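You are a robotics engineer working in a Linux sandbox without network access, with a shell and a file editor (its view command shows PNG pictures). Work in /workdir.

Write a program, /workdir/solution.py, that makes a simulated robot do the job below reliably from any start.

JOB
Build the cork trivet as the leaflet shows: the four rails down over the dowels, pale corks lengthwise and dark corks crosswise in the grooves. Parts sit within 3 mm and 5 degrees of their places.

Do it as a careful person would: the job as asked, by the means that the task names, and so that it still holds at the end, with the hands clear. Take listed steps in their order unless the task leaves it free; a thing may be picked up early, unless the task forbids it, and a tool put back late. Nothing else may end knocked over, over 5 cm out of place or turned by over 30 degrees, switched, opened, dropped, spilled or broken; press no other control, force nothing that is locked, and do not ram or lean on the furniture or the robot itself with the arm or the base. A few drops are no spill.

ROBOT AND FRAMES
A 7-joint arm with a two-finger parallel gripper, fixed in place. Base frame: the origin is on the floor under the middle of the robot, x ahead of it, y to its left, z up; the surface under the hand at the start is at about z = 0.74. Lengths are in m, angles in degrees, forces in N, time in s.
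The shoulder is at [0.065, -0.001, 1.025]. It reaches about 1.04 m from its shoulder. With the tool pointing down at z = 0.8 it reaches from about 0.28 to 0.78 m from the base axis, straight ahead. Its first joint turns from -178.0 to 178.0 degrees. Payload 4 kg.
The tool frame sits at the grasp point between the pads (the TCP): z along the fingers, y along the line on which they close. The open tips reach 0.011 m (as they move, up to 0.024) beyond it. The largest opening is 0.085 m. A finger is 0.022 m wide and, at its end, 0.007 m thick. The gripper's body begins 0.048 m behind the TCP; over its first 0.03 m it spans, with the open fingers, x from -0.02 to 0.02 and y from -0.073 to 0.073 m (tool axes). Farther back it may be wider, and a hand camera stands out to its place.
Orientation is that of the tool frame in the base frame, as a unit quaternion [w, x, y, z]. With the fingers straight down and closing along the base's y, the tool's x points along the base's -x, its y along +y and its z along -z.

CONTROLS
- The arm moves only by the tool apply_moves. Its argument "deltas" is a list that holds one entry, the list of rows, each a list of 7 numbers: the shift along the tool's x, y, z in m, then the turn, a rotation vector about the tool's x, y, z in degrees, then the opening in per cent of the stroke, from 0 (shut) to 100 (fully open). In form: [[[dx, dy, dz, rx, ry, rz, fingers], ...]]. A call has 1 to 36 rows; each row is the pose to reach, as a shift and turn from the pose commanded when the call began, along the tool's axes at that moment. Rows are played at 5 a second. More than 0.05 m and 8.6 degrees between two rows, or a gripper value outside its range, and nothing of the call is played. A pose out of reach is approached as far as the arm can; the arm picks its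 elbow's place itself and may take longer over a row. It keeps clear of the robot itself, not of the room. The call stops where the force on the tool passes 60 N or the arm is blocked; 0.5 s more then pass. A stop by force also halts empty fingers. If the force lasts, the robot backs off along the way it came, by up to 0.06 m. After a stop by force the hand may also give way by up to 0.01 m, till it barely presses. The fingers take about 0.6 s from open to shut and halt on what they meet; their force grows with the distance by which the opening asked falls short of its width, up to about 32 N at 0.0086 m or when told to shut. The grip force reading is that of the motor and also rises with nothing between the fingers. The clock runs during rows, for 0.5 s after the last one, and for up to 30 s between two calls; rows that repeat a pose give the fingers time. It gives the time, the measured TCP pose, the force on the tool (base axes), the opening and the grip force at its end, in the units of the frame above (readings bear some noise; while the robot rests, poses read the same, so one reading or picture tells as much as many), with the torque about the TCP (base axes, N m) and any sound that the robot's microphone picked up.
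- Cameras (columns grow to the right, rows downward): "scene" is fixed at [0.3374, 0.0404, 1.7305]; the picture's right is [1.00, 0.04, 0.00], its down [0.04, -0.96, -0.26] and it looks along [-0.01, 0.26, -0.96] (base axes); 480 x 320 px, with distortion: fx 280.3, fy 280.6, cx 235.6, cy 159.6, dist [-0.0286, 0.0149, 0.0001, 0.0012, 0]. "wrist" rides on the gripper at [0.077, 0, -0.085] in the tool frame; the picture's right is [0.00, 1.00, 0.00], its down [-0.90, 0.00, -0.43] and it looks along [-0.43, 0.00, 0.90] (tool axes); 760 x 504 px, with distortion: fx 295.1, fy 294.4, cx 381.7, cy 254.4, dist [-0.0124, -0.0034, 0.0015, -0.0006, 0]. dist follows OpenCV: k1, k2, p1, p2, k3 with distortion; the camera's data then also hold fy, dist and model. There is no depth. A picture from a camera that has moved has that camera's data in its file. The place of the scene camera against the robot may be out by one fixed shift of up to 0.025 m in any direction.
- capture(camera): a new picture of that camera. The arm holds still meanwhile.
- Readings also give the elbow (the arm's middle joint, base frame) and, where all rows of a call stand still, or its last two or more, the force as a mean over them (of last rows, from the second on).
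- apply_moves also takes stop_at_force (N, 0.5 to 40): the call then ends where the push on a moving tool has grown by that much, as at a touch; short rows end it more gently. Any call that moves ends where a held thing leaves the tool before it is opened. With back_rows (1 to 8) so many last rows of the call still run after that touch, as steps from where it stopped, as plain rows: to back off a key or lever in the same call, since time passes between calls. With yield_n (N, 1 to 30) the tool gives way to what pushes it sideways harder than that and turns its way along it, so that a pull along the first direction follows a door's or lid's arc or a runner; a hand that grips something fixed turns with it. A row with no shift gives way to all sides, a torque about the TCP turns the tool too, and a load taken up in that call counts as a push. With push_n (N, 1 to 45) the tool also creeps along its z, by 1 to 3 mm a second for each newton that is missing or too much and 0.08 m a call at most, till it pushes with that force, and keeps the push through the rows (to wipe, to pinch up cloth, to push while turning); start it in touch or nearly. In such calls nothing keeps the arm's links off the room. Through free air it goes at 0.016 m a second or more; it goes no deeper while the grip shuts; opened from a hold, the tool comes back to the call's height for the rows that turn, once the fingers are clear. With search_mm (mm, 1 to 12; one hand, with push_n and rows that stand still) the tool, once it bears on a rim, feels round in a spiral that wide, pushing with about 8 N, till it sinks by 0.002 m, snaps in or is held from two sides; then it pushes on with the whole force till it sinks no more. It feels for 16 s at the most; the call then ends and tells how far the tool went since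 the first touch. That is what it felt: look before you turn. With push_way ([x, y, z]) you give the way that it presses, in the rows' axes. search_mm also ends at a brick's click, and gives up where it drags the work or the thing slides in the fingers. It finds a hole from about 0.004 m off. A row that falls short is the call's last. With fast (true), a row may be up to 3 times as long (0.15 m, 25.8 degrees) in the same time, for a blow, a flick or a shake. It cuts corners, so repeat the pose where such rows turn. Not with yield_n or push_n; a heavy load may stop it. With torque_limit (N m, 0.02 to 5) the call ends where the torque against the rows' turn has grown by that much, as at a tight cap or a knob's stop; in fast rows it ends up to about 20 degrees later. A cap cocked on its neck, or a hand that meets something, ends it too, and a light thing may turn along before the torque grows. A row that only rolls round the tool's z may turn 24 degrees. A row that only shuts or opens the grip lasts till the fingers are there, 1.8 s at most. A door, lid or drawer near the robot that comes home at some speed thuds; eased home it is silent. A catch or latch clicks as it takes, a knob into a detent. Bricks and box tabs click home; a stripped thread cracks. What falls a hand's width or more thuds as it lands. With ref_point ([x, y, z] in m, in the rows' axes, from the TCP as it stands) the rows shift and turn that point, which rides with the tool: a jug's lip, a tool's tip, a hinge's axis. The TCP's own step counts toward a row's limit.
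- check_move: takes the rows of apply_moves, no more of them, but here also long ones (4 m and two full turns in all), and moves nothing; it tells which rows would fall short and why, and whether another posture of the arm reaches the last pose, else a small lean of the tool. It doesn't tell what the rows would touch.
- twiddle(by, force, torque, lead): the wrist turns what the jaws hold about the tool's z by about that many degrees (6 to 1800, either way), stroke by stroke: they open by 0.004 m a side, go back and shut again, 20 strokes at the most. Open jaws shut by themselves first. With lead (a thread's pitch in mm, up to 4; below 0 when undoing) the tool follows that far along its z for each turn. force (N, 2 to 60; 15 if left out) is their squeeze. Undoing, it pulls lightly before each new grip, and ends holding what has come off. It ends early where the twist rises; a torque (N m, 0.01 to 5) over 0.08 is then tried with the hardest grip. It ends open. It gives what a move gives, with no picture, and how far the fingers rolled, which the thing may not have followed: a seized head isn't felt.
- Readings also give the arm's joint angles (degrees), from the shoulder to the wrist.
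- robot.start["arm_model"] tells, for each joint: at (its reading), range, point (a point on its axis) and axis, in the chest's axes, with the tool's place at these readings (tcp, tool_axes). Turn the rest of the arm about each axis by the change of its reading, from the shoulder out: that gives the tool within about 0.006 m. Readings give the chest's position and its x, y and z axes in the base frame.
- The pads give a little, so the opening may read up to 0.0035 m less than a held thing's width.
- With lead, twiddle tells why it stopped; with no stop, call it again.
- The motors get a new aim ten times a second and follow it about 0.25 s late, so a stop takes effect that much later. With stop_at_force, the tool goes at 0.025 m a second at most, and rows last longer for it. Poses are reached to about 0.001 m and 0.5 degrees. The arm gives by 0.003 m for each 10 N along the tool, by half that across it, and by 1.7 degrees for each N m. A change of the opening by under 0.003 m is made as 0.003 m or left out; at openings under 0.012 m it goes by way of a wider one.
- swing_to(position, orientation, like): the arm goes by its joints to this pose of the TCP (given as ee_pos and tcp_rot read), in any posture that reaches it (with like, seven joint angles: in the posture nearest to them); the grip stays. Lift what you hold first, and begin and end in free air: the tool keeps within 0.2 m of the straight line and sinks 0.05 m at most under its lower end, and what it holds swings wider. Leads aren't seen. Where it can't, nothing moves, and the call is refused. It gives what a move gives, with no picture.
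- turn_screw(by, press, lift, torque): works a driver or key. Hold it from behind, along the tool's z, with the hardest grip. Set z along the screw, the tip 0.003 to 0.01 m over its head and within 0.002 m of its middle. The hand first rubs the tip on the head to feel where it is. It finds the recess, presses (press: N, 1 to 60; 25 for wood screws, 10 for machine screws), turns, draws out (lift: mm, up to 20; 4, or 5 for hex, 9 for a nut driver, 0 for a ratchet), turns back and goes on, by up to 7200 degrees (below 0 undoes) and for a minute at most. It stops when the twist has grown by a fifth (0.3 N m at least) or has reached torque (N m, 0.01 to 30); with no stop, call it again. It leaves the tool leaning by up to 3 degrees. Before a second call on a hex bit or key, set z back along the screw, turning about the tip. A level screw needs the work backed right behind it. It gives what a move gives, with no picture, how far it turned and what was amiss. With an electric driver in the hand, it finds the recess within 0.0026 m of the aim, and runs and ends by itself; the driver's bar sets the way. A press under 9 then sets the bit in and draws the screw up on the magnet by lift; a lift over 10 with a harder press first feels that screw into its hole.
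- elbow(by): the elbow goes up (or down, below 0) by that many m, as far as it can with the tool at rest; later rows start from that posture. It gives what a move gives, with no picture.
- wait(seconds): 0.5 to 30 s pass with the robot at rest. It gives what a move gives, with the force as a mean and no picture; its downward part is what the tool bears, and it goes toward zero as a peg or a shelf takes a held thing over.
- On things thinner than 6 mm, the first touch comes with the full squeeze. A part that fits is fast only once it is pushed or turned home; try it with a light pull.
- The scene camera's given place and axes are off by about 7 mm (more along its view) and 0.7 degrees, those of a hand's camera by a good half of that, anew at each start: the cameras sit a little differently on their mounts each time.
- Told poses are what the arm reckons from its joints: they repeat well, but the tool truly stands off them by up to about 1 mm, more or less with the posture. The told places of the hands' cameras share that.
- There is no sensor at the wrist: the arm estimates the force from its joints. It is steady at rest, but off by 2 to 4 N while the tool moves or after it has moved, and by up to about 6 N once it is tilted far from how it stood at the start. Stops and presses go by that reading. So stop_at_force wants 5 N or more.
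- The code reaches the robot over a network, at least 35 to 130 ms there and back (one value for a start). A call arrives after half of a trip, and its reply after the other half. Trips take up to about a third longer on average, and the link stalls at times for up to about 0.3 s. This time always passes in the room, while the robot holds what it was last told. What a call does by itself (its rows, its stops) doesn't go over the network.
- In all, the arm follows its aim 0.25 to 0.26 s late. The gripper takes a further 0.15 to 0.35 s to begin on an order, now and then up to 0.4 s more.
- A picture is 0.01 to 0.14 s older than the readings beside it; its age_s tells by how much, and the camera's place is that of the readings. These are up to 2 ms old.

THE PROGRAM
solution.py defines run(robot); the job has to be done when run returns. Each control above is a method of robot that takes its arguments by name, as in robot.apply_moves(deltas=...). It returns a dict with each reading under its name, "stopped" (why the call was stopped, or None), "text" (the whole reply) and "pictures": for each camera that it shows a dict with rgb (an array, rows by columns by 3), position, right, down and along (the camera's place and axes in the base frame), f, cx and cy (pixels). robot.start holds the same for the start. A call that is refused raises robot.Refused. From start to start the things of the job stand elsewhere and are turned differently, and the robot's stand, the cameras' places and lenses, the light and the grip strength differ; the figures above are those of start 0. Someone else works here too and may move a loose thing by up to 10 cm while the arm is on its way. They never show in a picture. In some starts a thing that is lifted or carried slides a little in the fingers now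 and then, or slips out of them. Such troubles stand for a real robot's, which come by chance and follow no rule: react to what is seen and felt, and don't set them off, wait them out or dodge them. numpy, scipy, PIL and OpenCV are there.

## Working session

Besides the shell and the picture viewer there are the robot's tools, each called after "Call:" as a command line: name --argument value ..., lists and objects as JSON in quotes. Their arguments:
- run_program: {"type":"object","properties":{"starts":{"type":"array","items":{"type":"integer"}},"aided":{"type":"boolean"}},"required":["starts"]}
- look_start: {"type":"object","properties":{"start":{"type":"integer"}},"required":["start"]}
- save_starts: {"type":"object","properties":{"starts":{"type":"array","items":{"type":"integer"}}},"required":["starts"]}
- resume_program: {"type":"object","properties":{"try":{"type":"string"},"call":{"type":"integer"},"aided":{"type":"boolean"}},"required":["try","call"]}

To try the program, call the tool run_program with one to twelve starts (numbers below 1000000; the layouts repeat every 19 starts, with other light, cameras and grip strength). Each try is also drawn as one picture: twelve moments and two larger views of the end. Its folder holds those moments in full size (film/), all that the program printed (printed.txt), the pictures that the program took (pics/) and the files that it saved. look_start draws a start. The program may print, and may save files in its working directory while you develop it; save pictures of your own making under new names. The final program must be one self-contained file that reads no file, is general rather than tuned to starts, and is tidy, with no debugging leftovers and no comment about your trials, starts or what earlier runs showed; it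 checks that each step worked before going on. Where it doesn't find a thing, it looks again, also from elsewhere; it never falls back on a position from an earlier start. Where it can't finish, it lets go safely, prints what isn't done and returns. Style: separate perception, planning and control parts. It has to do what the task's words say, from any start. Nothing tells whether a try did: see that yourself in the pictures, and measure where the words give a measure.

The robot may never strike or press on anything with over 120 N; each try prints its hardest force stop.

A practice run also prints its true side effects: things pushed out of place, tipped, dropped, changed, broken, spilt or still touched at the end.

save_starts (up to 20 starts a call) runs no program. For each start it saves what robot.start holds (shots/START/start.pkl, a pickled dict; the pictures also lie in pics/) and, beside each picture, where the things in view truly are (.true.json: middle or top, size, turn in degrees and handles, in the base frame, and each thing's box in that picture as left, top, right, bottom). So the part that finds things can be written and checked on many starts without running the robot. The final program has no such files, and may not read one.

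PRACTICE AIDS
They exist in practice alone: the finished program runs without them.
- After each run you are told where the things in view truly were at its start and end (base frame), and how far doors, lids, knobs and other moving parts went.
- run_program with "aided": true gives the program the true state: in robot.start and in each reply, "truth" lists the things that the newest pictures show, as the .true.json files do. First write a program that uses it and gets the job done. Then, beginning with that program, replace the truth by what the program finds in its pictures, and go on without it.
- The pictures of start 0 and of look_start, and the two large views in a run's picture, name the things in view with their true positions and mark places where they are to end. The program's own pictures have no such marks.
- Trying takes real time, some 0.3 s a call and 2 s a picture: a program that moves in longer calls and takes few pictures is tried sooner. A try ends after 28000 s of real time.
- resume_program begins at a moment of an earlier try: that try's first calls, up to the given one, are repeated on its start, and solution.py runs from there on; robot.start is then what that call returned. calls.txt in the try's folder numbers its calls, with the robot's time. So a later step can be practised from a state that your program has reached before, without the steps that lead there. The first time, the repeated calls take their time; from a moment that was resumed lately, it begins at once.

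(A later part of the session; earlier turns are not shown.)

View /workdir/v/sc1.png

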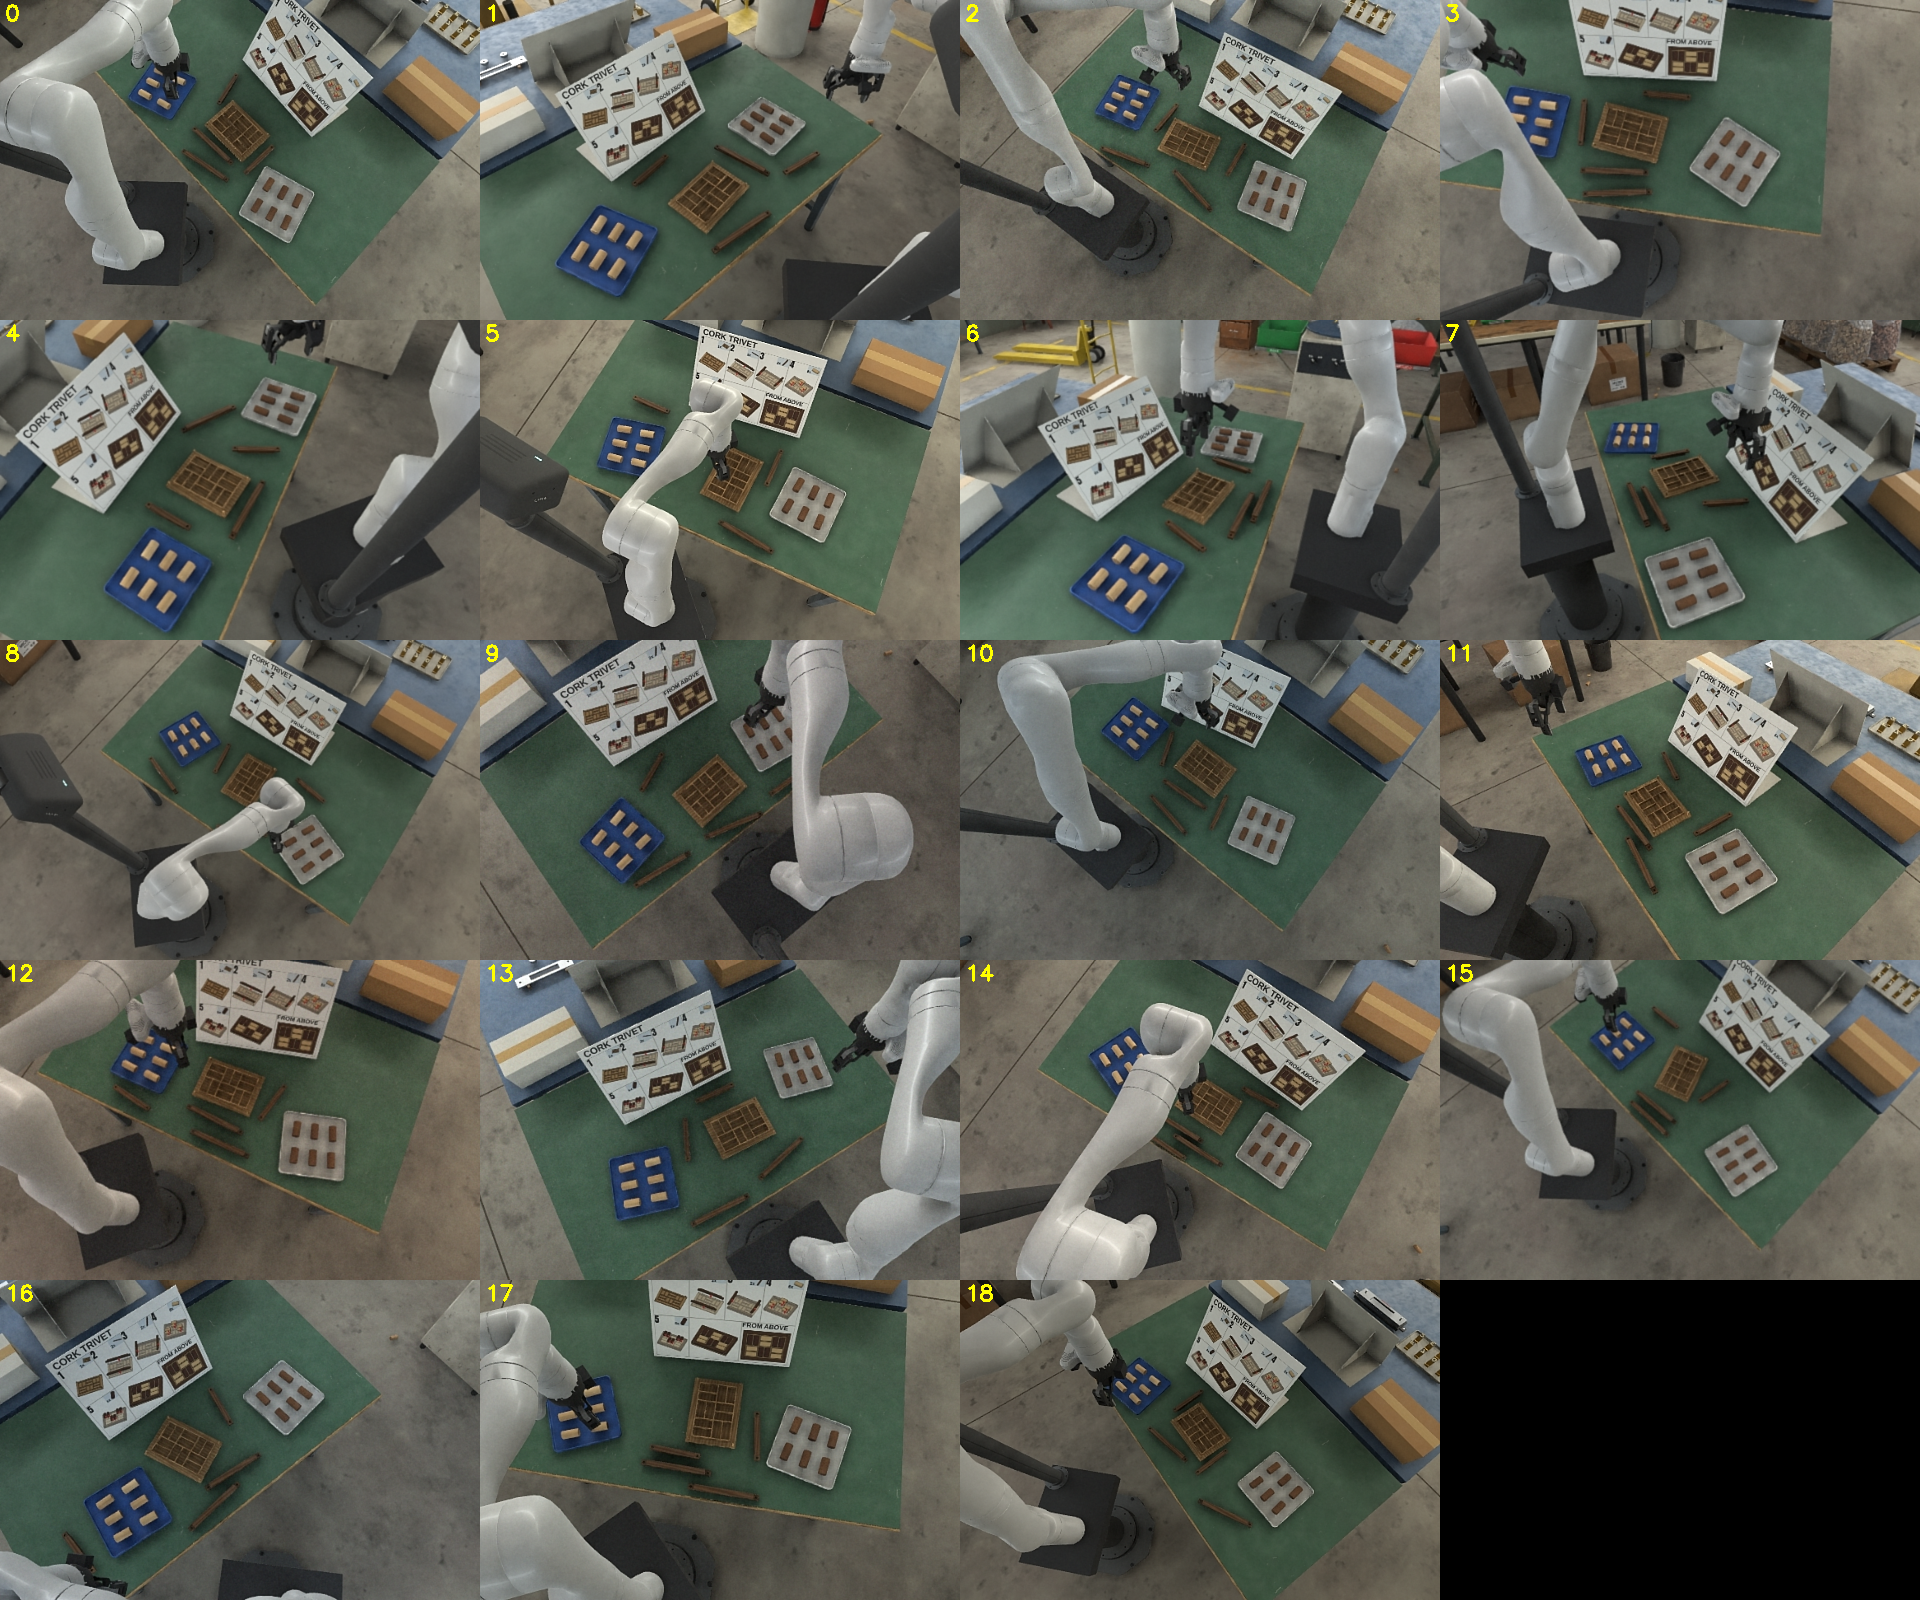

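View /workdir/v/wr1.png

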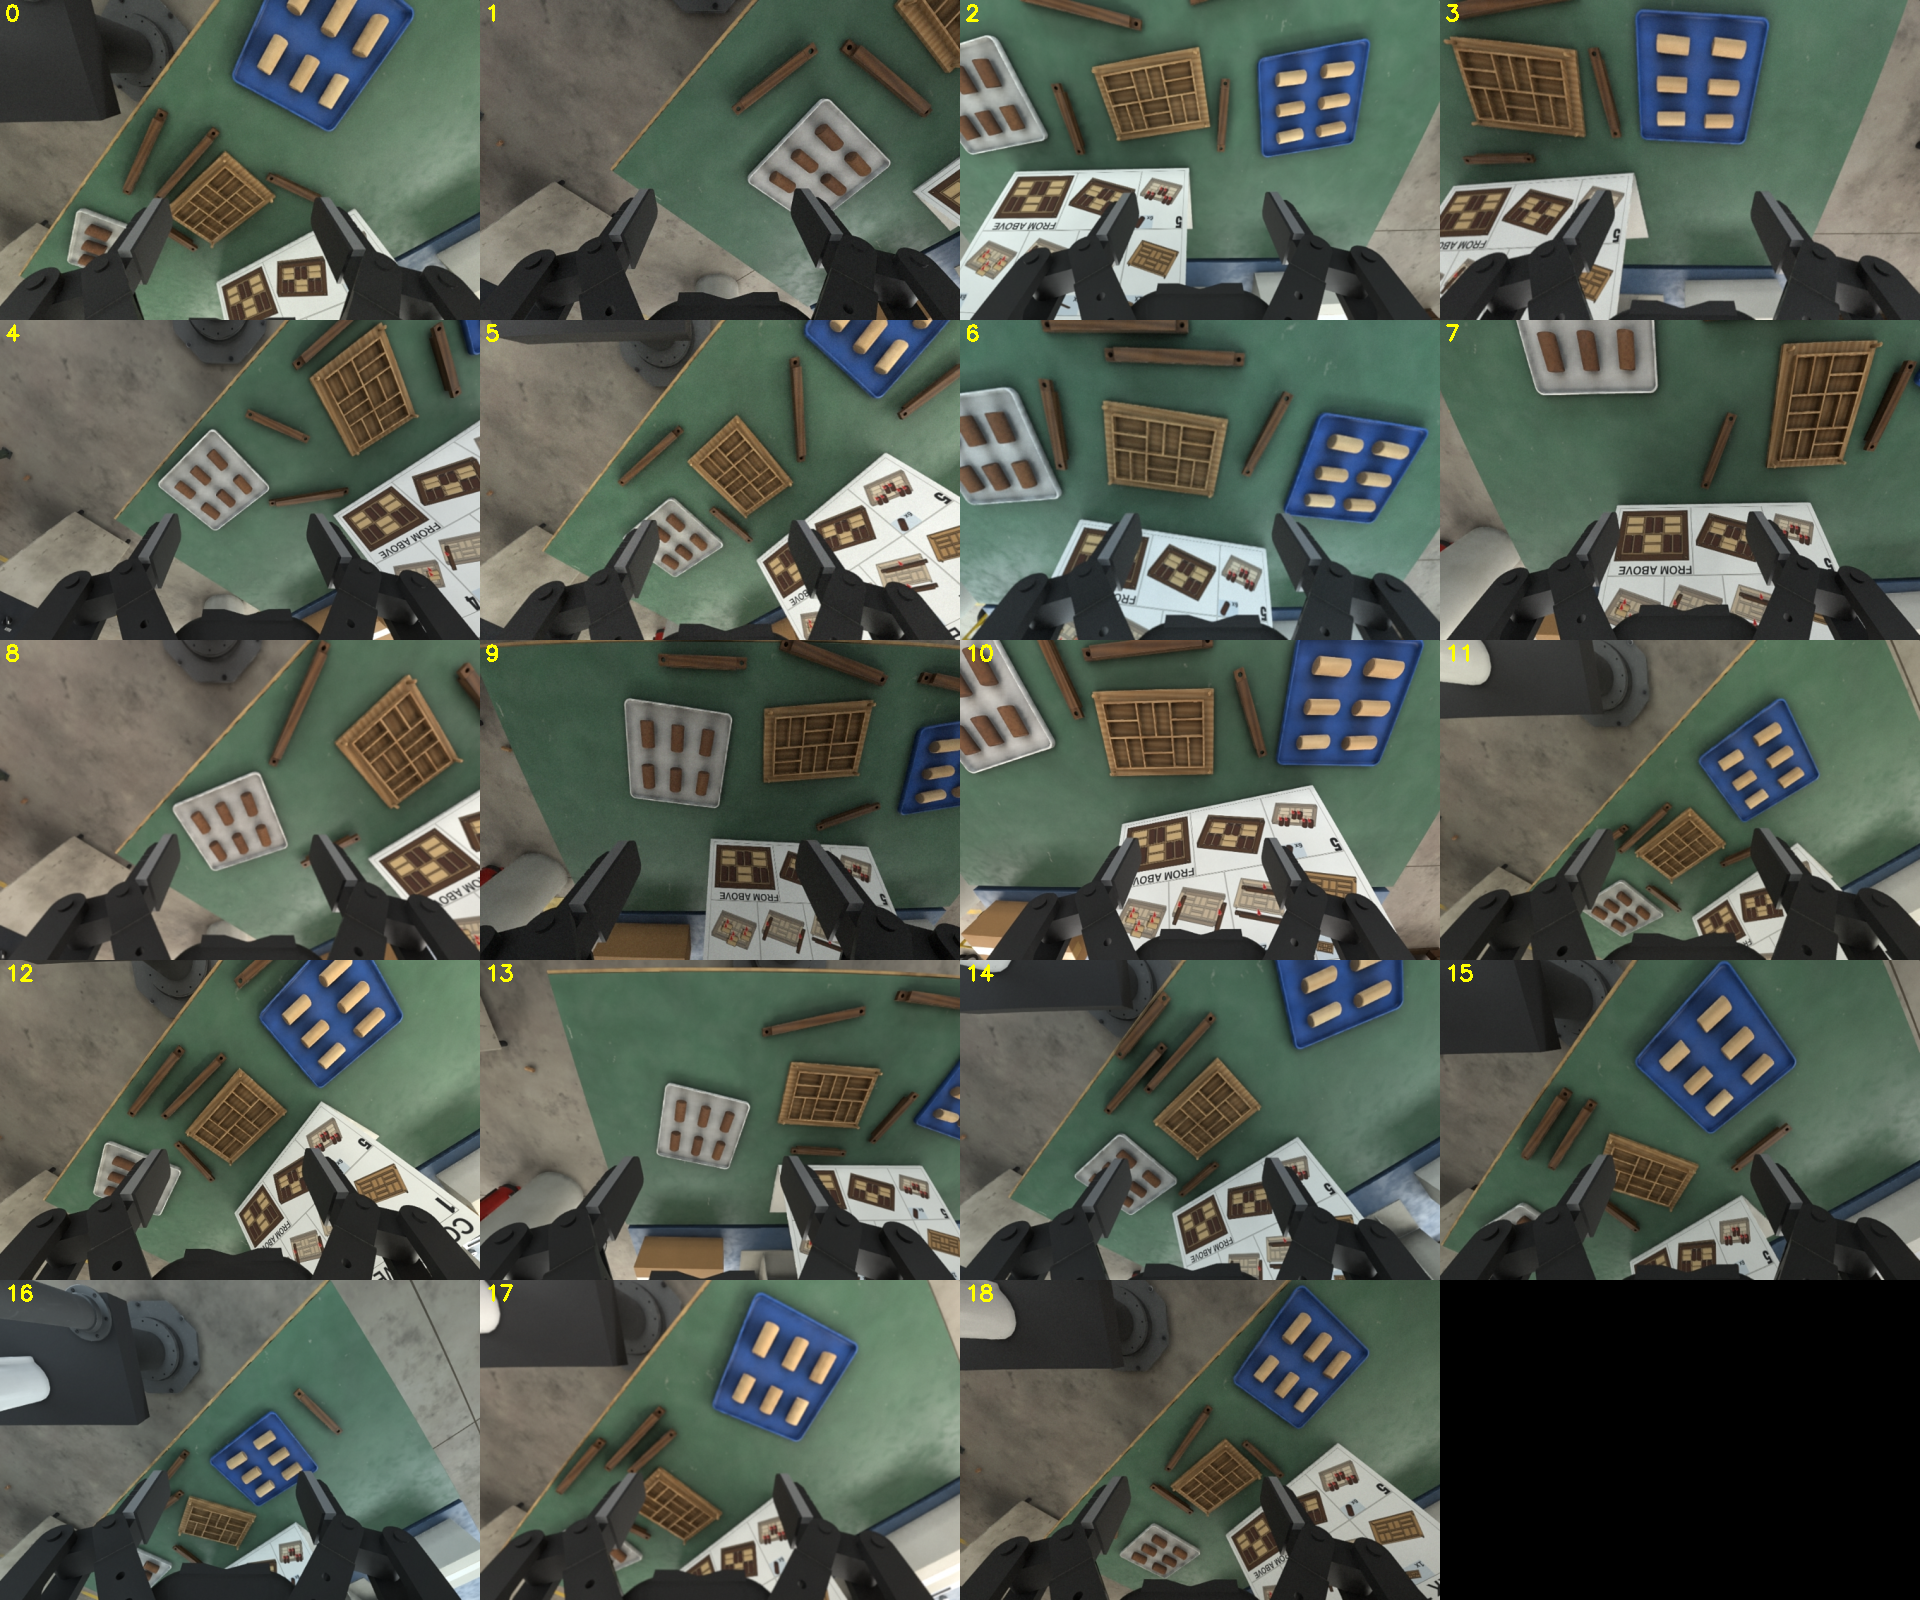

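```bash
cd /workdir; python3 -c "
import json,numpy as np
for s in range(19):
    T={}
    for c in ('scene','wrist'):
        for t in json.load(open(f'shots/{s}/pics/000_{c}.true.json'))['things']:
            T[(t['name'],tuple(t['centre']))]=t
    print('---',s)
    for n in ('trivet board','long frame rail','short frame rail'):
        print('  ',n,[(t['centre'],t['yaw'],t['tilt'],'r%.2f'%np.hypot(*t['centre'][:2])) for k,t in T.items() if k[0]==n], set(tuple(t['size']) for k,t in T.items() if k[0]==n))
    for n in ('pale trivet cork','dark trivet cork'):
        c=np.array([t['centre'] for k,t in T.items() if k[0]==n]); r=np.hypot(c[:,0],c[:,1])
        print('  ',n,len(c),c.mean(0).round(3),r.min().round(2),r.max().round(2),[t['yaw'] for k,t in T.items() if k[0]==n],set(tuple(t['size']) for k,t in T.items() if k[0]==n))
    print('  ',set(k[0] for k in T)-{'trivet board','long frame rail','short frame rail','pale trivet cork','dark trivet cork'})
"
```

```text
--- 0
   trivet board [([0.347, 0.417, 0.752], -45.0, 0, 'r0.54')] {(0.203, 0.147, 0.024)}
   long frame rail [([0.231, 0.279, 0.748], -33.0, 0, 'r0.36'), ([0.256, 0.355, 0.748], -42.0, 0, 'r0.44')] {(0.203, 0.016, 0.016)}
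   short frame rail [([0.307, 0.585, 0.748], 62.0, 0, 'r0.66')] {(0.147, 0.016, 0.016)}
   pale trivet cork 6 [0.052 0.584 0.756] 0.52 0.66 [60.0, 63.0, 66.0, 60.0, 63.0, 66.0] {(0.024, 0.024, 0.049)}
   dark trivet cork 6 [0.49  0.146 0.756] 0.44 0.58 [148.0, 151.0, 154.0, 148.0, 151.0, 154.0] {(0.024, 0.024, 0.049)}
   set()
--- 1
   trivet board [([0.341, 0.436, 0.752], -35.0, 0, 'r0.55')] {(0.203, 0.147, 0.024)}
   long frame rail [([0.232, 0.334, 0.748], -49.0, 0, 'r0.41'), ([0.482, 0.345, 0.748], 60.0, 0, 'r0.59')] {(0.203, 0.016, 0.016)}
   short frame rail [([0.412, 0.626, 0.748], -33.0, 0, 'r0.75')] {(0.147, 0.016, 0.016)}
   pale trivet cork 6 [0.152 0.692 0.756] 0.65 0.77 [68.0, 71.0, 74.0, 68.0, 71.0, 74.0] {(0.024, 0.024, 0.049)}
   dark trivet cork 6 [0.644 0.261 0.756] 0.63 0.76 [140.0, 143.0, 146.0, 140.0, 143.0, 146.0] {(0.024, 0.024, 0.049)}
   set()
--- 2
   trivet board [([0.424, -0.135, 0.752], -81.0, 0, 'r0.44')] {(0.203, 0.147, 0.024)}
   long frame rail [([0.278, -0.245, 0.748], 76.0, 0, 'r0.37'), ([0.244, 0.038, 0.748], 103.0, 0, 'r0.25')] {(0.203, 0.016, 0.016)}
   short frame rail [([0.462, 0.002, 0.748], -1.0, 0, 'r0.46')] {(0.147, 0.016, 0.016)}
   pale trivet cork 6 [0.437 0.176 0.756] 0.41 0.54 [7.0, 10.0, 13.0, 7.0, 10.0, 13.0] {(0.024, 0.024, 0.049)}
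   dark trivet cork 6 [ 0.424 -0.494  0.756] 0.58 0.72 [97.0, 100.0, 103.0, 97.0, 100.0, 103.0] {(0.024, 0.024, 0.049)}
   set()
--- 3
   trivet board [([0.431, -0.015, 0.752], -97.0, 0, 'r0.43')] {(0.203, 0.147, 0.024)}
   long frame rail [([0.243, -0.006, 0.748], -80.0, 0, 'r0.24'), ([0.305, 0.013, 0.748], -84.0, 0, 'r0.31')] {(0.203, 0.016, 0.016)}
   short frame rail [([0.441, 0.135, 0.748], 6.0, 0, 'r0.46')] {(0.147, 0.016, 0.016)}
   pale trivet cork 6 [0.423 0.292 0.756] 0.44 0.59 [-6.0, -3.0, 0.0, -6.0, -3.0, 0.0] {(0.024, 0.024, 0.049)}
   dark trivet cork 6 [ 0.385 -0.339  0.756] 0.46 0.57 [60.0, 63.0, 66.0, 60.0, 63.0, 66.0] {(0.024, 0.024, 0.049)}
   set()
--- 4
   trivet board [([0.372, 0.356, 0.752], 38.0, 0, 'r0.51')] {(0.203, 0.147, 0.024)}
   long frame rail [([0.251, 0.281, 0.748], -49.0, 0, 'r0.38'), ([0.607, 0.275, 0.748], 101.0, 0, 'r0.67')] {(0.203, 0.016, 0.016)}
   short frame rail [([0.306, 0.497, 0.748], 39.0, 0, 'r0.58')] {(0.147, 0.016, 0.016)}
   pale trivet cork 6 [0.154 0.564 0.756] 0.51 0.66 [36.0, 39.0, 42.0, 36.0, 39.0, 42.0] {(0.024, 0.024, 0.049)}
   dark trivet cork 6 [0.573 0.034 0.756] 0.51 0.64 [130.0, 133.0, 136.0, 130.0, 133.0, 136.0] {(0.024, 0.024, 0.049)}
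   set()
--- 5
   trivet board [([0.427, 0.325, 0.752], 43.0, 0, 'r0.54')] {(0.203, 0.147, 0.024)}
   long frame rail [([0.302, 0.434, 0.748], -167.0, 0, 'r0.53'), ([0.393, 0.116, 0.748], 129.0, 0, 'r0.41')] {(0.203, 0.016, 0.016)}
   short frame rail [([0.25, 0.691, 0.748], 134.0, 0, 'r0.73')] {(0.147, 0.016, 0.016)}
   pale trivet cork 6 [0.135 0.555 0.756] 0.5 0.64 [54.0, 57.0, 60.0, 54.0, 57.0, 60.0] {(0.024, 0.024, 0.049)}
   dark trivet cork 6 [0.632 0.146 0.756] 0.58 0.71 [128.0, 131.0, 134.0, 128.0, 131.0, 134.0] {(0.024, 0.024, 0.049)}
   set()
--- 6
   trivet board [([0.486, 0.044, 0.752], -98.0, 0, 'r0.49')] {(0.203, 0.147, 0.024)}
   long frame rail [([0.301, -0.009, 0.748], 89.0, 0, 'r0.30'), ([0.34, 0.072, 0.748], -92.0, 0, 'r0.35')] {(0.203, 0.016, 0.016)}
   short frame rail [([0.457, 0.219, 0.748], -21.0, 0, 'r0.51')] {(0.147, 0.016, 0.016)}
   pale trivet cork 6 [0.527 0.391 0.756] 0.59 0.73 [-10.0, -7.0, -4.0, -10.0, -7.0, -4.0] {(0.024, 0.024, 0.049)}
   dark trivet cork 6 [ 0.484 -0.276  0.756] 0.49 0.63 [92.0, 95.0, 98.0, 92.0, 95.0, 98.0] {(0.024, 0.024, 0.049)}
   set()
--- 7
   trivet board [([0.458, 0.046, 0.752], 3.0, 0, 'r0.46')] {(0.203, 0.147, 0.024)}
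   long frame rail [([0.27, -0.021, 0.748], -88.0, 0, 'r0.27'), ([0.316, -0.056, 0.748], -85.0, 0, 'r0.32')] {(0.203, 0.016, 0.016)}
   short frame rail [([0.453, 0.169, 0.748], -5.0, 0, 'r0.48')] {(0.147, 0.016, 0.016)}
   pale trivet cork 6 [0.352 0.33  0.756] 0.42 0.55 [-25.0, -22.0, -19.0, -25.0, -22.0, -19.0] {(0.024, 0.024, 0.049)}
   dark trivet cork 6 [ 0.33  -0.329  0.756] 0.4 0.54 [88.0, 91.0, 94.0, 88.0, 91.0, 94.0] {(0.024, 0.024, 0.049)}
   set()
--- 8
   trivet board [([0.425, 0.433, 0.752], -132.0, 0, 'r0.61')] {(0.203, 0.147, 0.024)}
   long frame rail [([0.078, 0.518, 0.748], 118.0, 0, 'r0.52'), ([0.359, 0.228, 0.748], -20.0, 0, 'r0.43')] {(0.203, 0.016, 0.016)}
   short frame rail [([0.331, 0.549, 0.748], -124.0, 0, 'r0.64')] {(0.147, 0.016, 0.016)}
   pale trivet cork 6 [0.208 0.67  0.756] 0.63 0.77 [22.0, 25.0, 28.0, 22.0, 25.0, 28.0] {(0.024, 0.024, 0.049)}
   dark trivet cork 6 [0.596 0.115 0.756] 0.55 0.66 [110.0, 113.0, 116.0, 110.0, 113.0, 116.0] {(0.024, 0.024, 0.049)}
   set()
--- 9
   trivet board [([0.423, 0.019, 0.752], 95.0, 0, 'r0.42')] {(0.203, 0.147, 0.024)}
   long frame rail [([0.285, 0.029, 0.748], -105.0, 0, 'r0.29'), ([0.315, 0.294, 0.748], -97.0, 0, 'r0.43')] {(0.203, 0.016, 0.016)}
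   short frame rail [([0.589, 0.132, 0.748], -65.0, 0, 'r0.60')] {(0.147, 0.016, 0.016)}
   pale trivet cork 6 [0.47  0.34  0.756] 0.51 0.65 [7.0, 10.0, 13.0, 7.0, 10.0, 13.0] {(0.024, 0.024, 0.049)}
   dark trivet cork 6 [ 0.453 -0.261  0.756] 0.46 0.58 [79.0, 82.0, 85.0, 79.0, 82.0, 85.0] {(0.024, 0.024, 0.049)}
   set()
--- 10
   trivet board [([0.497, -0.116, 0.752], -89.0, 0, 'r0.51')] {(0.203, 0.147, 0.024)}
   long frame rail [([0.266, -0.122, 0.748], -98.0, 0, 'r0.29'), ([0.366, -0.12, 0.748], -85.0, 0, 'r0.39')] {(0.203, 0.016, 0.016)}
   short frame rail [([0.464, 0.05, 0.748], -157.0, 0, 'r0.47')] {(0.147, 0.016, 0.016)}
   pale trivet cork 6 [0.449 0.208 0.756] 0.43 0.56 [-3.0, 0.0, 3.0, -3.0, 0.0, 3.0] {(0.024, 0.024, 0.049)}
   dark trivet cork 6 [ 0.443 -0.432  0.756] 0.55 0.69 [102.0, 105.0, 108.0, 102.0, 105.0, 108.0] {(0.024, 0.024, 0.049)}
   set()
--- 11
   trivet board [([0.494, 0.389, 0.752], -48.0, 0, 'r0.63')] {(0.203, 0.147, 0.024)}
   long frame rail [([0.486, 0.172, 0.748], -53.0, 0, 'r0.52'), ([0.435, 0.293, 0.748], -45.0, 0, 'r0.52')] {(0.203, 0.016, 0.016)}
   short frame rail [([0.512, 0.568, 0.748], 120.0, 0, 'r0.76')] {(0.147, 0.016, 0.016)}
   pale trivet cork 6 [0.273 0.568 0.756] 0.56 0.7 [34.0, 37.0, 40.0, 34.0, 37.0, 40.0] {(0.024, 0.024, 0.049)}
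   dark trivet cork 6 [0.75  0.195 0.756] 0.71 0.84 [124.0, 127.0, 130.0, 124.0, 127.0, 130.0] {(0.024, 0.024, 0.049)}
   set()
--- 12
   trivet board [([0.488, 0.267, 0.752], 139.0, 0, 'r0.56')] {(0.203, 0.147, 0.024)}
   long frame rail [([0.396, 0.093, 0.748], 136.0, 0, 'r0.41'), ([0.407, 0.173, 0.748], -47.0, 0, 'r0.44')] {(0.203, 0.016, 0.016)}
   short frame rail [([0.174, 0.333, 0.748], 127.0, 0, 'r0.38')] {(0.147, 0.016, 0.016)}
   pale trivet cork 6 [0.268 0.454 0.756] 0.46 0.59 [42.0, 45.0, 48.0, 42.0, 45.0, 48.0] {(0.024, 0.024, 0.049)}
   dark trivet cork 6 [ 0.672 -0.012  0.756] 0.6 0.74 [149.0, 152.0, 155.0, 149.0, 152.0, 155.0] {(0.024, 0.024, 0.049)}
   set()
--- 13
   trivet board [([0.496, -0.037, 0.752], -94.0, 0, 'r0.50')] {(0.203, 0.147, 0.024)}
   long frame rail [([0.297, 0.157, 0.748], -94.0, 0, 'r0.34'), ([0.338, -0.102, 0.748], -78.0, 0, 'r0.35')] {(0.203, 0.016, 0.016)}
   short frame rail [([0.549, 0.139, 0.748], 155.0, 0, 'r0.57')] {(0.147, 0.016, 0.016)}
   pale trivet cork 6 [0.496 0.327 0.756] 0.53 0.66 [-20.0, -17.0, -14.0, -20.0, -17.0, -14.0] {(0.024, 0.024, 0.049)}
   dark trivet cork 6 [ 0.582 -0.337  0.756] 0.62 0.73 [72.0, 75.0, 78.0, 72.0, 75.0, 78.0] {(0.024, 0.024, 0.049)}
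   set()
--- 14
   trivet board [([0.379, 0.371, 0.752], -46.0, 0, 'r0.53')] {(0.203, 0.147, 0.024)}
   long frame rail [([0.302, 0.216, 0.748], 134.0, 0, 'r0.37'), ([0.253, 0.312, 0.748], -45.0, 0, 'r0.40')] {(0.203, 0.016, 0.016)}
   short frame rail [([0.2, 0.249, 0.748], 134.0, 0, 'r0.32')] {(0.147, 0.016, 0.016)}
   pale trivet cork 6 [0.112 0.6   0.756] 0.54 0.68 [20.0, 23.0, 26.0, 20.0, 23.0, 26.0] {(0.024, 0.024, 0.049)}
   dark trivet cork 6 [0.564 0.156 0.756] 0.52 0.65 [128.0, 131.0, 134.0, 128.0, 131.0, 134.0] {(0.024, 0.024, 0.049)}
   set()
--- 15
   trivet board [([0.428, 0.372, 0.752], -114.0, 0, 'r0.57')] {(0.203, 0.147, 0.024)}
   long frame rail [([0.305, 0.181, 0.748], -42.0, 0, 'r0.35'), ([0.33, 0.227, 0.748], -39.0, 0, 'r0.40')] {(0.203, 0.016, 0.016)}
   short frame rail [([0.355, 0.621, 0.748], -42.0, 0, 'r0.72')] {(0.147, 0.016, 0.016)}
   pale trivet cork 6 [0.18  0.515 0.756] 0.48 0.62 [42.0, 45.0, 48.0, 42.0, 45.0, 48.0] {(0.024, 0.024, 0.049)}
   dark trivet cork 6 [0.654 0.028 0.756] 0.59 0.72 [120.0, 123.0, 126.0, 120.0, 123.0, 126.0] {(0.024, 0.024, 0.049)}
   set()
--- 16
   trivet board [([0.478, 0.383, 0.752], -110.0, 0, 'r0.61')] {(0.203, 0.147, 0.024)}
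   long frame rail [([0.31, 0.26, 0.748], -39.0, 0, 'r0.40'), ([0.424, 0.217, 0.748], -50.0, 0, 'r0.48')] {(0.203, 0.016, 0.016)}
   short frame rail [([0.129, 0.629, 0.748], -129.0, 0, 'r0.64')] {(0.147, 0.016, 0.016)}
   pale trivet cork 6 [0.264 0.516 0.756] 0.51 0.65 [38.0, 41.0, 44.0, 38.0, 41.0, 44.0] {(0.024, 0.024, 0.049)}
   dark trivet cork 6 [0.698 0.08  0.756] 0.63 0.77 [139.0, 142.0, 145.0, 139.0, 142.0, 145.0] {(0.024, 0.024, 0.049)}
   set()
--- 17
   trivet board [([0.5, 0.296, 0.752], 46.0, 0, 'r0.58')] {(0.203, 0.147, 0.024)}
   long frame rail [([0.311, 0.226, 0.748], -46.0, 0, 'r0.38'), ([0.38, 0.089, 0.748], -46.0, 0, 'r0.39')] {(0.203, 0.016, 0.016)}
   short frame rail [([0.335, 0.264, 0.748], -47.0, 0, 'r0.43')] {(0.147, 0.016, 0.016)}
   pale trivet cork 6 [0.18  0.524 0.756] 0.5 0.61 [65.0, 68.0, 71.0, 65.0, 68.0, 71.0] {(0.024, 0.024, 0.049)}
   dark trivet cork 6 [0.661 0.049 0.756] 0.6 0.73 [119.0, 122.0, 125.0, 119.0, 122.0, 125.0] {(0.024, 0.024, 0.049)}
   set()
--- 18
   trivet board [([0.445, 0.441, 0.752], -45.0, 0, 'r0.63')] {(0.203, 0.147, 0.024)}
   long frame rail [([0.328, 0.366, 0.748], 148.0, 0, 'r0.49'), ([0.578, 0.147, 0.748], 164.0, 0, 'r0.60')] {(0.203, 0.016, 0.016)}
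   short frame rail [([0.377, 0.56, 0.748], 48.0, 0, 'r0.68')] {(0.147, 0.016, 0.016)}
   pale trivet cork 6 [0.158 0.603 0.756] 0.56 0.69 [54.0, 57.0, 60.0, 54.0, 57.0, 60.0] {(0.024, 0.024, 0.049)}
   dark trivet cork 6 [0.748 0.263 0.756] 0.73 0.86 [135.0, 138.0, 141.0, 135.0, 138.0, 141.0] {(0.024, 0.024, 0.049)}
   set()
```

```bash
cd /workdir; mkdir -p dev; cat > dev/lib0.py <<'EOF'
import numpy as np, cv2, pickle, math
from scipy.spatial.transform import Rotation as Rot, Slerp
def quat_R(q): return Rot.from_quat([q[1],q[2],q[3],q[0]]).as_matrix()
def R_quat(R):
    q=Rot.from_matrix(R).as_quat(); return [float(q[3]),float(q[0]),float(q[1]),float(q[2])]
def down_R(yaw,pitch=0):
    # yaw: direction (deg) in which the camera looks (tool -x); pitch tilts fingers forward
    R0=np.array([[-1,0,0],[0,1,0],[0,0,-1.]])
    return Rot.from_euler('z',yaw,degrees=True).as_matrix()@Rot.from_euler('y',-pitch,degrees=True).as_matrix()@R0
class Arm:
    def __init__(s,robot):
        s.r=robot; s.st=robot.start; s.open=100; s.n=0
    @property
    def p(s): return np.array(s.st['ee_pos'])
    @property
    def R(s): return quat_R(s.st['tcp_rot'])
    def go(s,p,R=None,open=None,step=0.04,**kw):
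        if open is not None: s.open=open
        if R is None: R=s.R
        while True:
            p0,R0=s.p,s.R
            d=R0.T@(np.array(p)-p0); rv=Rot.from_matrix(R0.T@R).as_rotvec(degrees=True)
            n=max(1,int(math.ceil(max(np.linalg.norm(d)/step,np.linalg.norm(rv)/8))))
            rows=[[*map(float,d*i/n),*map(float,rv*i/n),s.open] for i in range(1,n+1)]
            s.st=s.r.apply_moves(deltas=[rows[:36]],**kw)
            if n<=36 or s.st['stopped']: return s.st
    def snap(s,name,cam='wrist'):
        st=s.r.capture(camera=cam); pic=st['pictures'][cam]
        pickle.dump(dict(pic=pic,st={k:v for k,v in s.st.items() if k!='pictures'},truth=st.get('truth')),open(name+'.pkl','wb'))
        cv2.imwrite(name+'.png',pic['rgb'][:,:,::-1]); return pic
EOF
cat dev/lib0.py > solution.py; cat >> solution.py <<'EOF'
def run(robot):
    a=Arm(robot)
    print(robot.start.get('truth'))
    st=a.go([0.43,-0.015,0.98],down_R(0)); print(st['text']); print(st.keys(), st['pictures'].keys())
    c=robot.capture(camera='wrist'); print(c['text'],c.keys())
    a.snap('b0')
    a.go([0.56,-0.015,0.95],down_R(0,25)); a.snap('l0')
    a.go([0.58,-0.015,0.98],down_R(0,15)); a.snap('l1')
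    a.go([0.60,0.07,0.96],down_R(0,10)); a.snap('l2')
    a.go([0.60,-0.09,0.96],down_R(0,10)); a.snap('l3')
    a.go([0.50,-0.015,0.90],down_R(0,-25)); a.snap('b1')
    a.go([0.48,-0.015,0.83],down_R(0,-25)); a.snap('b2')
    a.go([0.43,-0.015,0.80],down_R(0,0)); a.snap('b3')
    a.go([0.33,-0.015,0.80],down_R(0,25)); a.snap('b4')
    a.go([0.33,-0.12,0.80],down_R(0,25)); a.snap('b5')
    a.go([0.36,0.06,0.80],down_R(0,0)); a.snap('b6')
    a.go([0.36,0.12,0.80],down_R(0,25)); a.snap('b7')
    a.go([0.46,0.135,0.80],down_R(0,0)); a.snap('b8')
    a.go([0.46,0.29,0.81],down_R(0,0)); a.snap('b9')
    print(a.st['text'])
EOF
```

```text
(no output)
```

Call:
run_program --starts '[3]' --aided true

```text
start 3: the program ran to its end; ended at 24 s after 29 calls; force stops 0; side effects: none; picture: runs/003_start3/film.png
truly, at the start (base frame, m): trivet board middle [0.431, -0.015, 0.752], turned -97.0 degrees; pale trivet cork middle [0.368, 0.338, 0.756], turned -6.0 degrees; pale trivet cork middle [0.425, 0.335, 0.756], turned -3.0 degrees; pale trivet cork middle [0.482, 0.332, 0.756], turned 0.0 degrees; pale trivet cork middle [0.364, 0.253, 0.756], turned -6.0 degrees; pale trivet cork middle [0.421, 0.25, 0.756], turned -3.0 degrees; pale trivet cork middle [0.478, 0.247, 0.756], turned 0.0 degrees; dark trivet cork middle [0.373, -0.269, 0.756], turned 60.0 degrees; dark trivet cork middle [0.347, -0.319, 0.756], turned 63.0 degrees; dark trivet cork middle [0.321, -0.37, 0.756], turned 66.0 degrees; dark trivet cork middle [0.449, -0.308, 0.756], turned 60.0 degrees; dark trivet cork middle [0.423, -0.358, 0.756], turned 63.0 degrees; dark trivet cork middle [0.397, -0.409, 0.756], turned 66.0 degrees; long frame rail middle [0.243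, -0.006, 0.748], turned -80.0 degrees; long frame rail middle [0.305, 0.013, 0.748], turned -84.0 degrees; short frame rail middle [0.441, 0.135, 0.748], turned 6.0 degrees
truly, at the end (base frame, m): trivet board middle [0.431, -0.015, 0.752], turned -97.0 degrees; pale trivet cork middle [0.368, 0.338, 0.756], turned -6.0 degrees; pale trivet cork middle [0.425, 0.335, 0.756], turned -3.0 degrees; pale trivet cork middle [0.482, 0.332, 0.756], turned 0.0 degrees; pale trivet cork middle [0.364, 0.253, 0.756], turned -6.0 degrees; pale trivet cork middle [0.421, 0.25, 0.756], turned -3.0 degrees; pale trivet cork middle [0.478, 0.247, 0.756], turned 0.0 degrees; dark trivet cork middle [0.373, -0.269, 0.756], turned 60.0 degrees; dark trivet cork middle [0.347, -0.319, 0.756], turned 63.0 degrees; dark trivet cork middle [0.321, -0.37, 0.756], turned 66.0 degrees; dark trivet cork middle [0.449, -0.308, 0.756], turned 60.0 degrees; dark trivet cork middle [0.423, -0.358, 0.756], turned 63.0 degrees; dark trivet cork middle [0.397, -0.409, 0.756], turned 66.0 degrees; long frame rail middle [0.243, -0.006, 0.748], turned -80.0 degrees; long frame rail middle [0.305, 0.013, 0.748], turned -84.0 degrees; short frame rail middle [0.441, 0.135, 0.748], turned 6.0 degrees
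me': 'dark trivet cork', 'centre': [0.373, -0.269, 0.756], 'size': [0.024, 0.024, 0.049], 'yaw': 60.0, 'tilt': 90, 'foot_top_z': [0.742, 0.77]}, {'name': 'dark trivet cork', 'centre': [0.347, -0.319, 0.756], 'size': [0.024, 0.024, 0.049], 'yaw': 63.0, 'tilt': 90, 'foot_top_z': [0.742, 0.77]}, {'name': 'dark trivet cork', 'centre': [0.321, -0.37, 0.756], 'size': [0.024, 0.024, 0.049], 'yaw': 66.0, 'tilt': 90, 'foot_top_z': [0.742, 0.77]}, {'name': 'dark trivet cork', 'centre': [0.449, -0.308, 0.756], 'size': [0.024, 0.024, 0.049], 'yaw': 60.0, 'tilt': 90, 'foot_top_z': [0.742, 0.77]}, {'name': 'dark trivet cork', 'centre': [0.423, -0.358, 0.756], 'size': [0.024, 0.024, 0.049], 'yaw': 63.0, 'tilt': 90, 'foot_top_z': [0.742, 0.77]}, {'name': 'dark trivet cork', 'centre': [0.397, -0.409, 0.756], 'size': [0.024, 0.024, 0.049], 'yaw': 66.0, 'tilt': 90, 'foot_top_z': [0.742, 0.77]}, {'name': 'long frame rail', 'centre': [0.243, -0.006, 0.748], 'size': [0.203, 0.016, 0.016], 'yaw': -80.0, 'tilt': 0, 'foot_top_z': [0.74, 0.756]}, {'name': 'long frame rail', 'centre': [0.305, 0.013, 0.748], 'size': [0.203, 0.016, 0.016], 'yaw': -84.0, 'tilt': 0, 'foot_top_z': [0.74, 0.756]}, {'name': 'short frame rail', 'centre': [0.441, 0.135, 0.748], 'size': [0.147, 0.016, 0.016], 'yaw': 6.0, 'tilt': 0, 'foot_top_z': [0.74, 0.756]}]
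t: 2.3
ee_pos: [0.43, -0.0146, 0.9804]
tcp_rot: [0.0, 0.0, 1.0, 0.001]
ft_force: [0.8, 0.7, -0.7]
ft_torque: [-0.13, 0.15, 0.11]
grip_width: 0.0851
grip_force: 0.0
joint angles: [-22.5, 14.3, -24.7, 104.4, 6.5, 62.7, 175.5]
elbow: [0.1518, -0.0441, 1.4332]
joints allow a turn about the tool's z of: [360.0, 0.0]
chest position: [-0.0, -0.0001, 1.0249]
chest axes: [[1.0, 0.0, 0.0], [0.0, 1.0, 0.0], [0.0, 0.0, 1.0]]
dict_keys(['stopped', 'text', 't', 'ee_pos', 'tcp_rot', 'ft_force', 'ft_torque', 'grip_width', 'grip_force', 'joint angles', 'elbow', "joints allow a turn about the tool's z of", 'chest position', 'chest axes', 'truth', 'pictures']) dict_keys([])
taken dict_keys(['stopped', 'text', 'taken', 'truth', 'pictures'])
t: 23.5
ee_pos: [0.4606, 0.2896, 0.8099]
tcp_rot: [0.001, 0.003, 1.0, -0.002]
ft_force: [1.0, -1.9, 1.3]
ft_torque: [0.26, -0.01, -0.03]
grip_width: 0.0851
grip_force: 0.1
joint angles: [18.7, 44.4, -28.0, 94.0, 26.4, 48.3, 121.8]
elbow: [0.3391, 0.0881, 1.3271]
joints allow a turn about the tool's z of: [360.0, -80.0]
chest position: [-0.0, -0.0001, 1.0249]
chest axes: [[1.0, 0.0001, 0.0], [-0.0001, 1.0, 0.0001], [0.0, -0.0001, 1.0]]
```

```bash
cd /workdir; ls -R runs/003_start3 | head -80; cat runs/003_start3/calls.txt; cd runs/003_start3; python3 -c "
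import cv2,numpy as np
L=lambda n:cv2.imread(n+'.png')
cv2.imwrite('/workdir/v/a.png',np.vstack([np.hstack([L('l0')[::-1,::-1],L('l1')[::-1,::-1]]),np.hstack([L('l2')[::-1,::-1],L('l3')[::-1,::-1]])]))
cv2.imwrite('/workdir/v/b.png',np.vstack([np.hstack([L('b1'),L('b2')]),np.hstack([L('b3'),L('b4')])]))
cv2.imwrite('/workdir/v/c.png',np.vstack([np.hstack([L('b5'),L('b6')]),np.hstack([L('b7'),L('b8')]),np.hstack([L('b9'),L('b0')])]))
"
```

```text
runs/003_start3:
b0.pkl
b0.png
b1.pkl
b1.png
b2.pkl
b2.png
b3.pkl
b3.png
b4.pkl
b4.png
b5.pkl
b5.png
b6.pkl
b6.png
b7.pkl
b7.png
b8.pkl
b8.png
b9.pkl
b9.png
calls.txt
film
film.png
l0.pkl
l0.png
l1.pkl
l1.png
l2.pkl
l2.png
l3.pkl
l3.png
pics
printed.txt
solution.py

runs/003_start3/film:
00_0s.png
01_0s.png
02_5s.png
03_5s.png
04_11s.png
05_11s.png
06_17s.png
07_17s.png
08_22s.png
09_22s.png
10_24s.png
11_24s.png

runs/003_start3/pics:
000_scene.json
000_scene.png
000_wrist.json
000_wrist.png
002_wrist.json
002_wrist.png
003_wrist.json
003_wrist.png
005_wrist.json
005_wrist.png
008_wrist.json
008_wrist.png
010_wrist.json
010_wrist.png
012_wrist.json
012_wrist.png
014_wrist.json
014_wrist.png
017_wrist.json
017_wrist.png
019_wrist.json
019_wrist.png
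021_wrist.json
021_wrist.png
024_wrist.json
024_wrist.png
026_wrist.json
026_wrist.png
028_wrist.json
1 2.3 s apply_moves
2 2.5 s capture
3 2.6 s capture
4 4.0 s apply_moves
5 4.1 s capture
6 5.1 s apply_moves
7 5.3 s capture
8 6.5 s apply_moves
9 6.7 s capture
10 8.1 s apply_moves
11 8.2 s capture
12 9.8 s apply_moves
13 9.9 s capture
14 11.0 s apply_moves
15 11.1 s capture
16 12.6 s apply_moves
17 12.7 s capture
18 15.4 s apply_moves
19 15.5 s capture
20 16.6 s apply_moves
21 16.7 s capture
22 18.0 s apply_moves
23 18.2 s capture
24 20.1 s apply_moves
25 20.2 s capture
26 21.9 s apply_moves
27 22.0 s capture
28 23.5 s apply_moves
29 23.6 s capture
```

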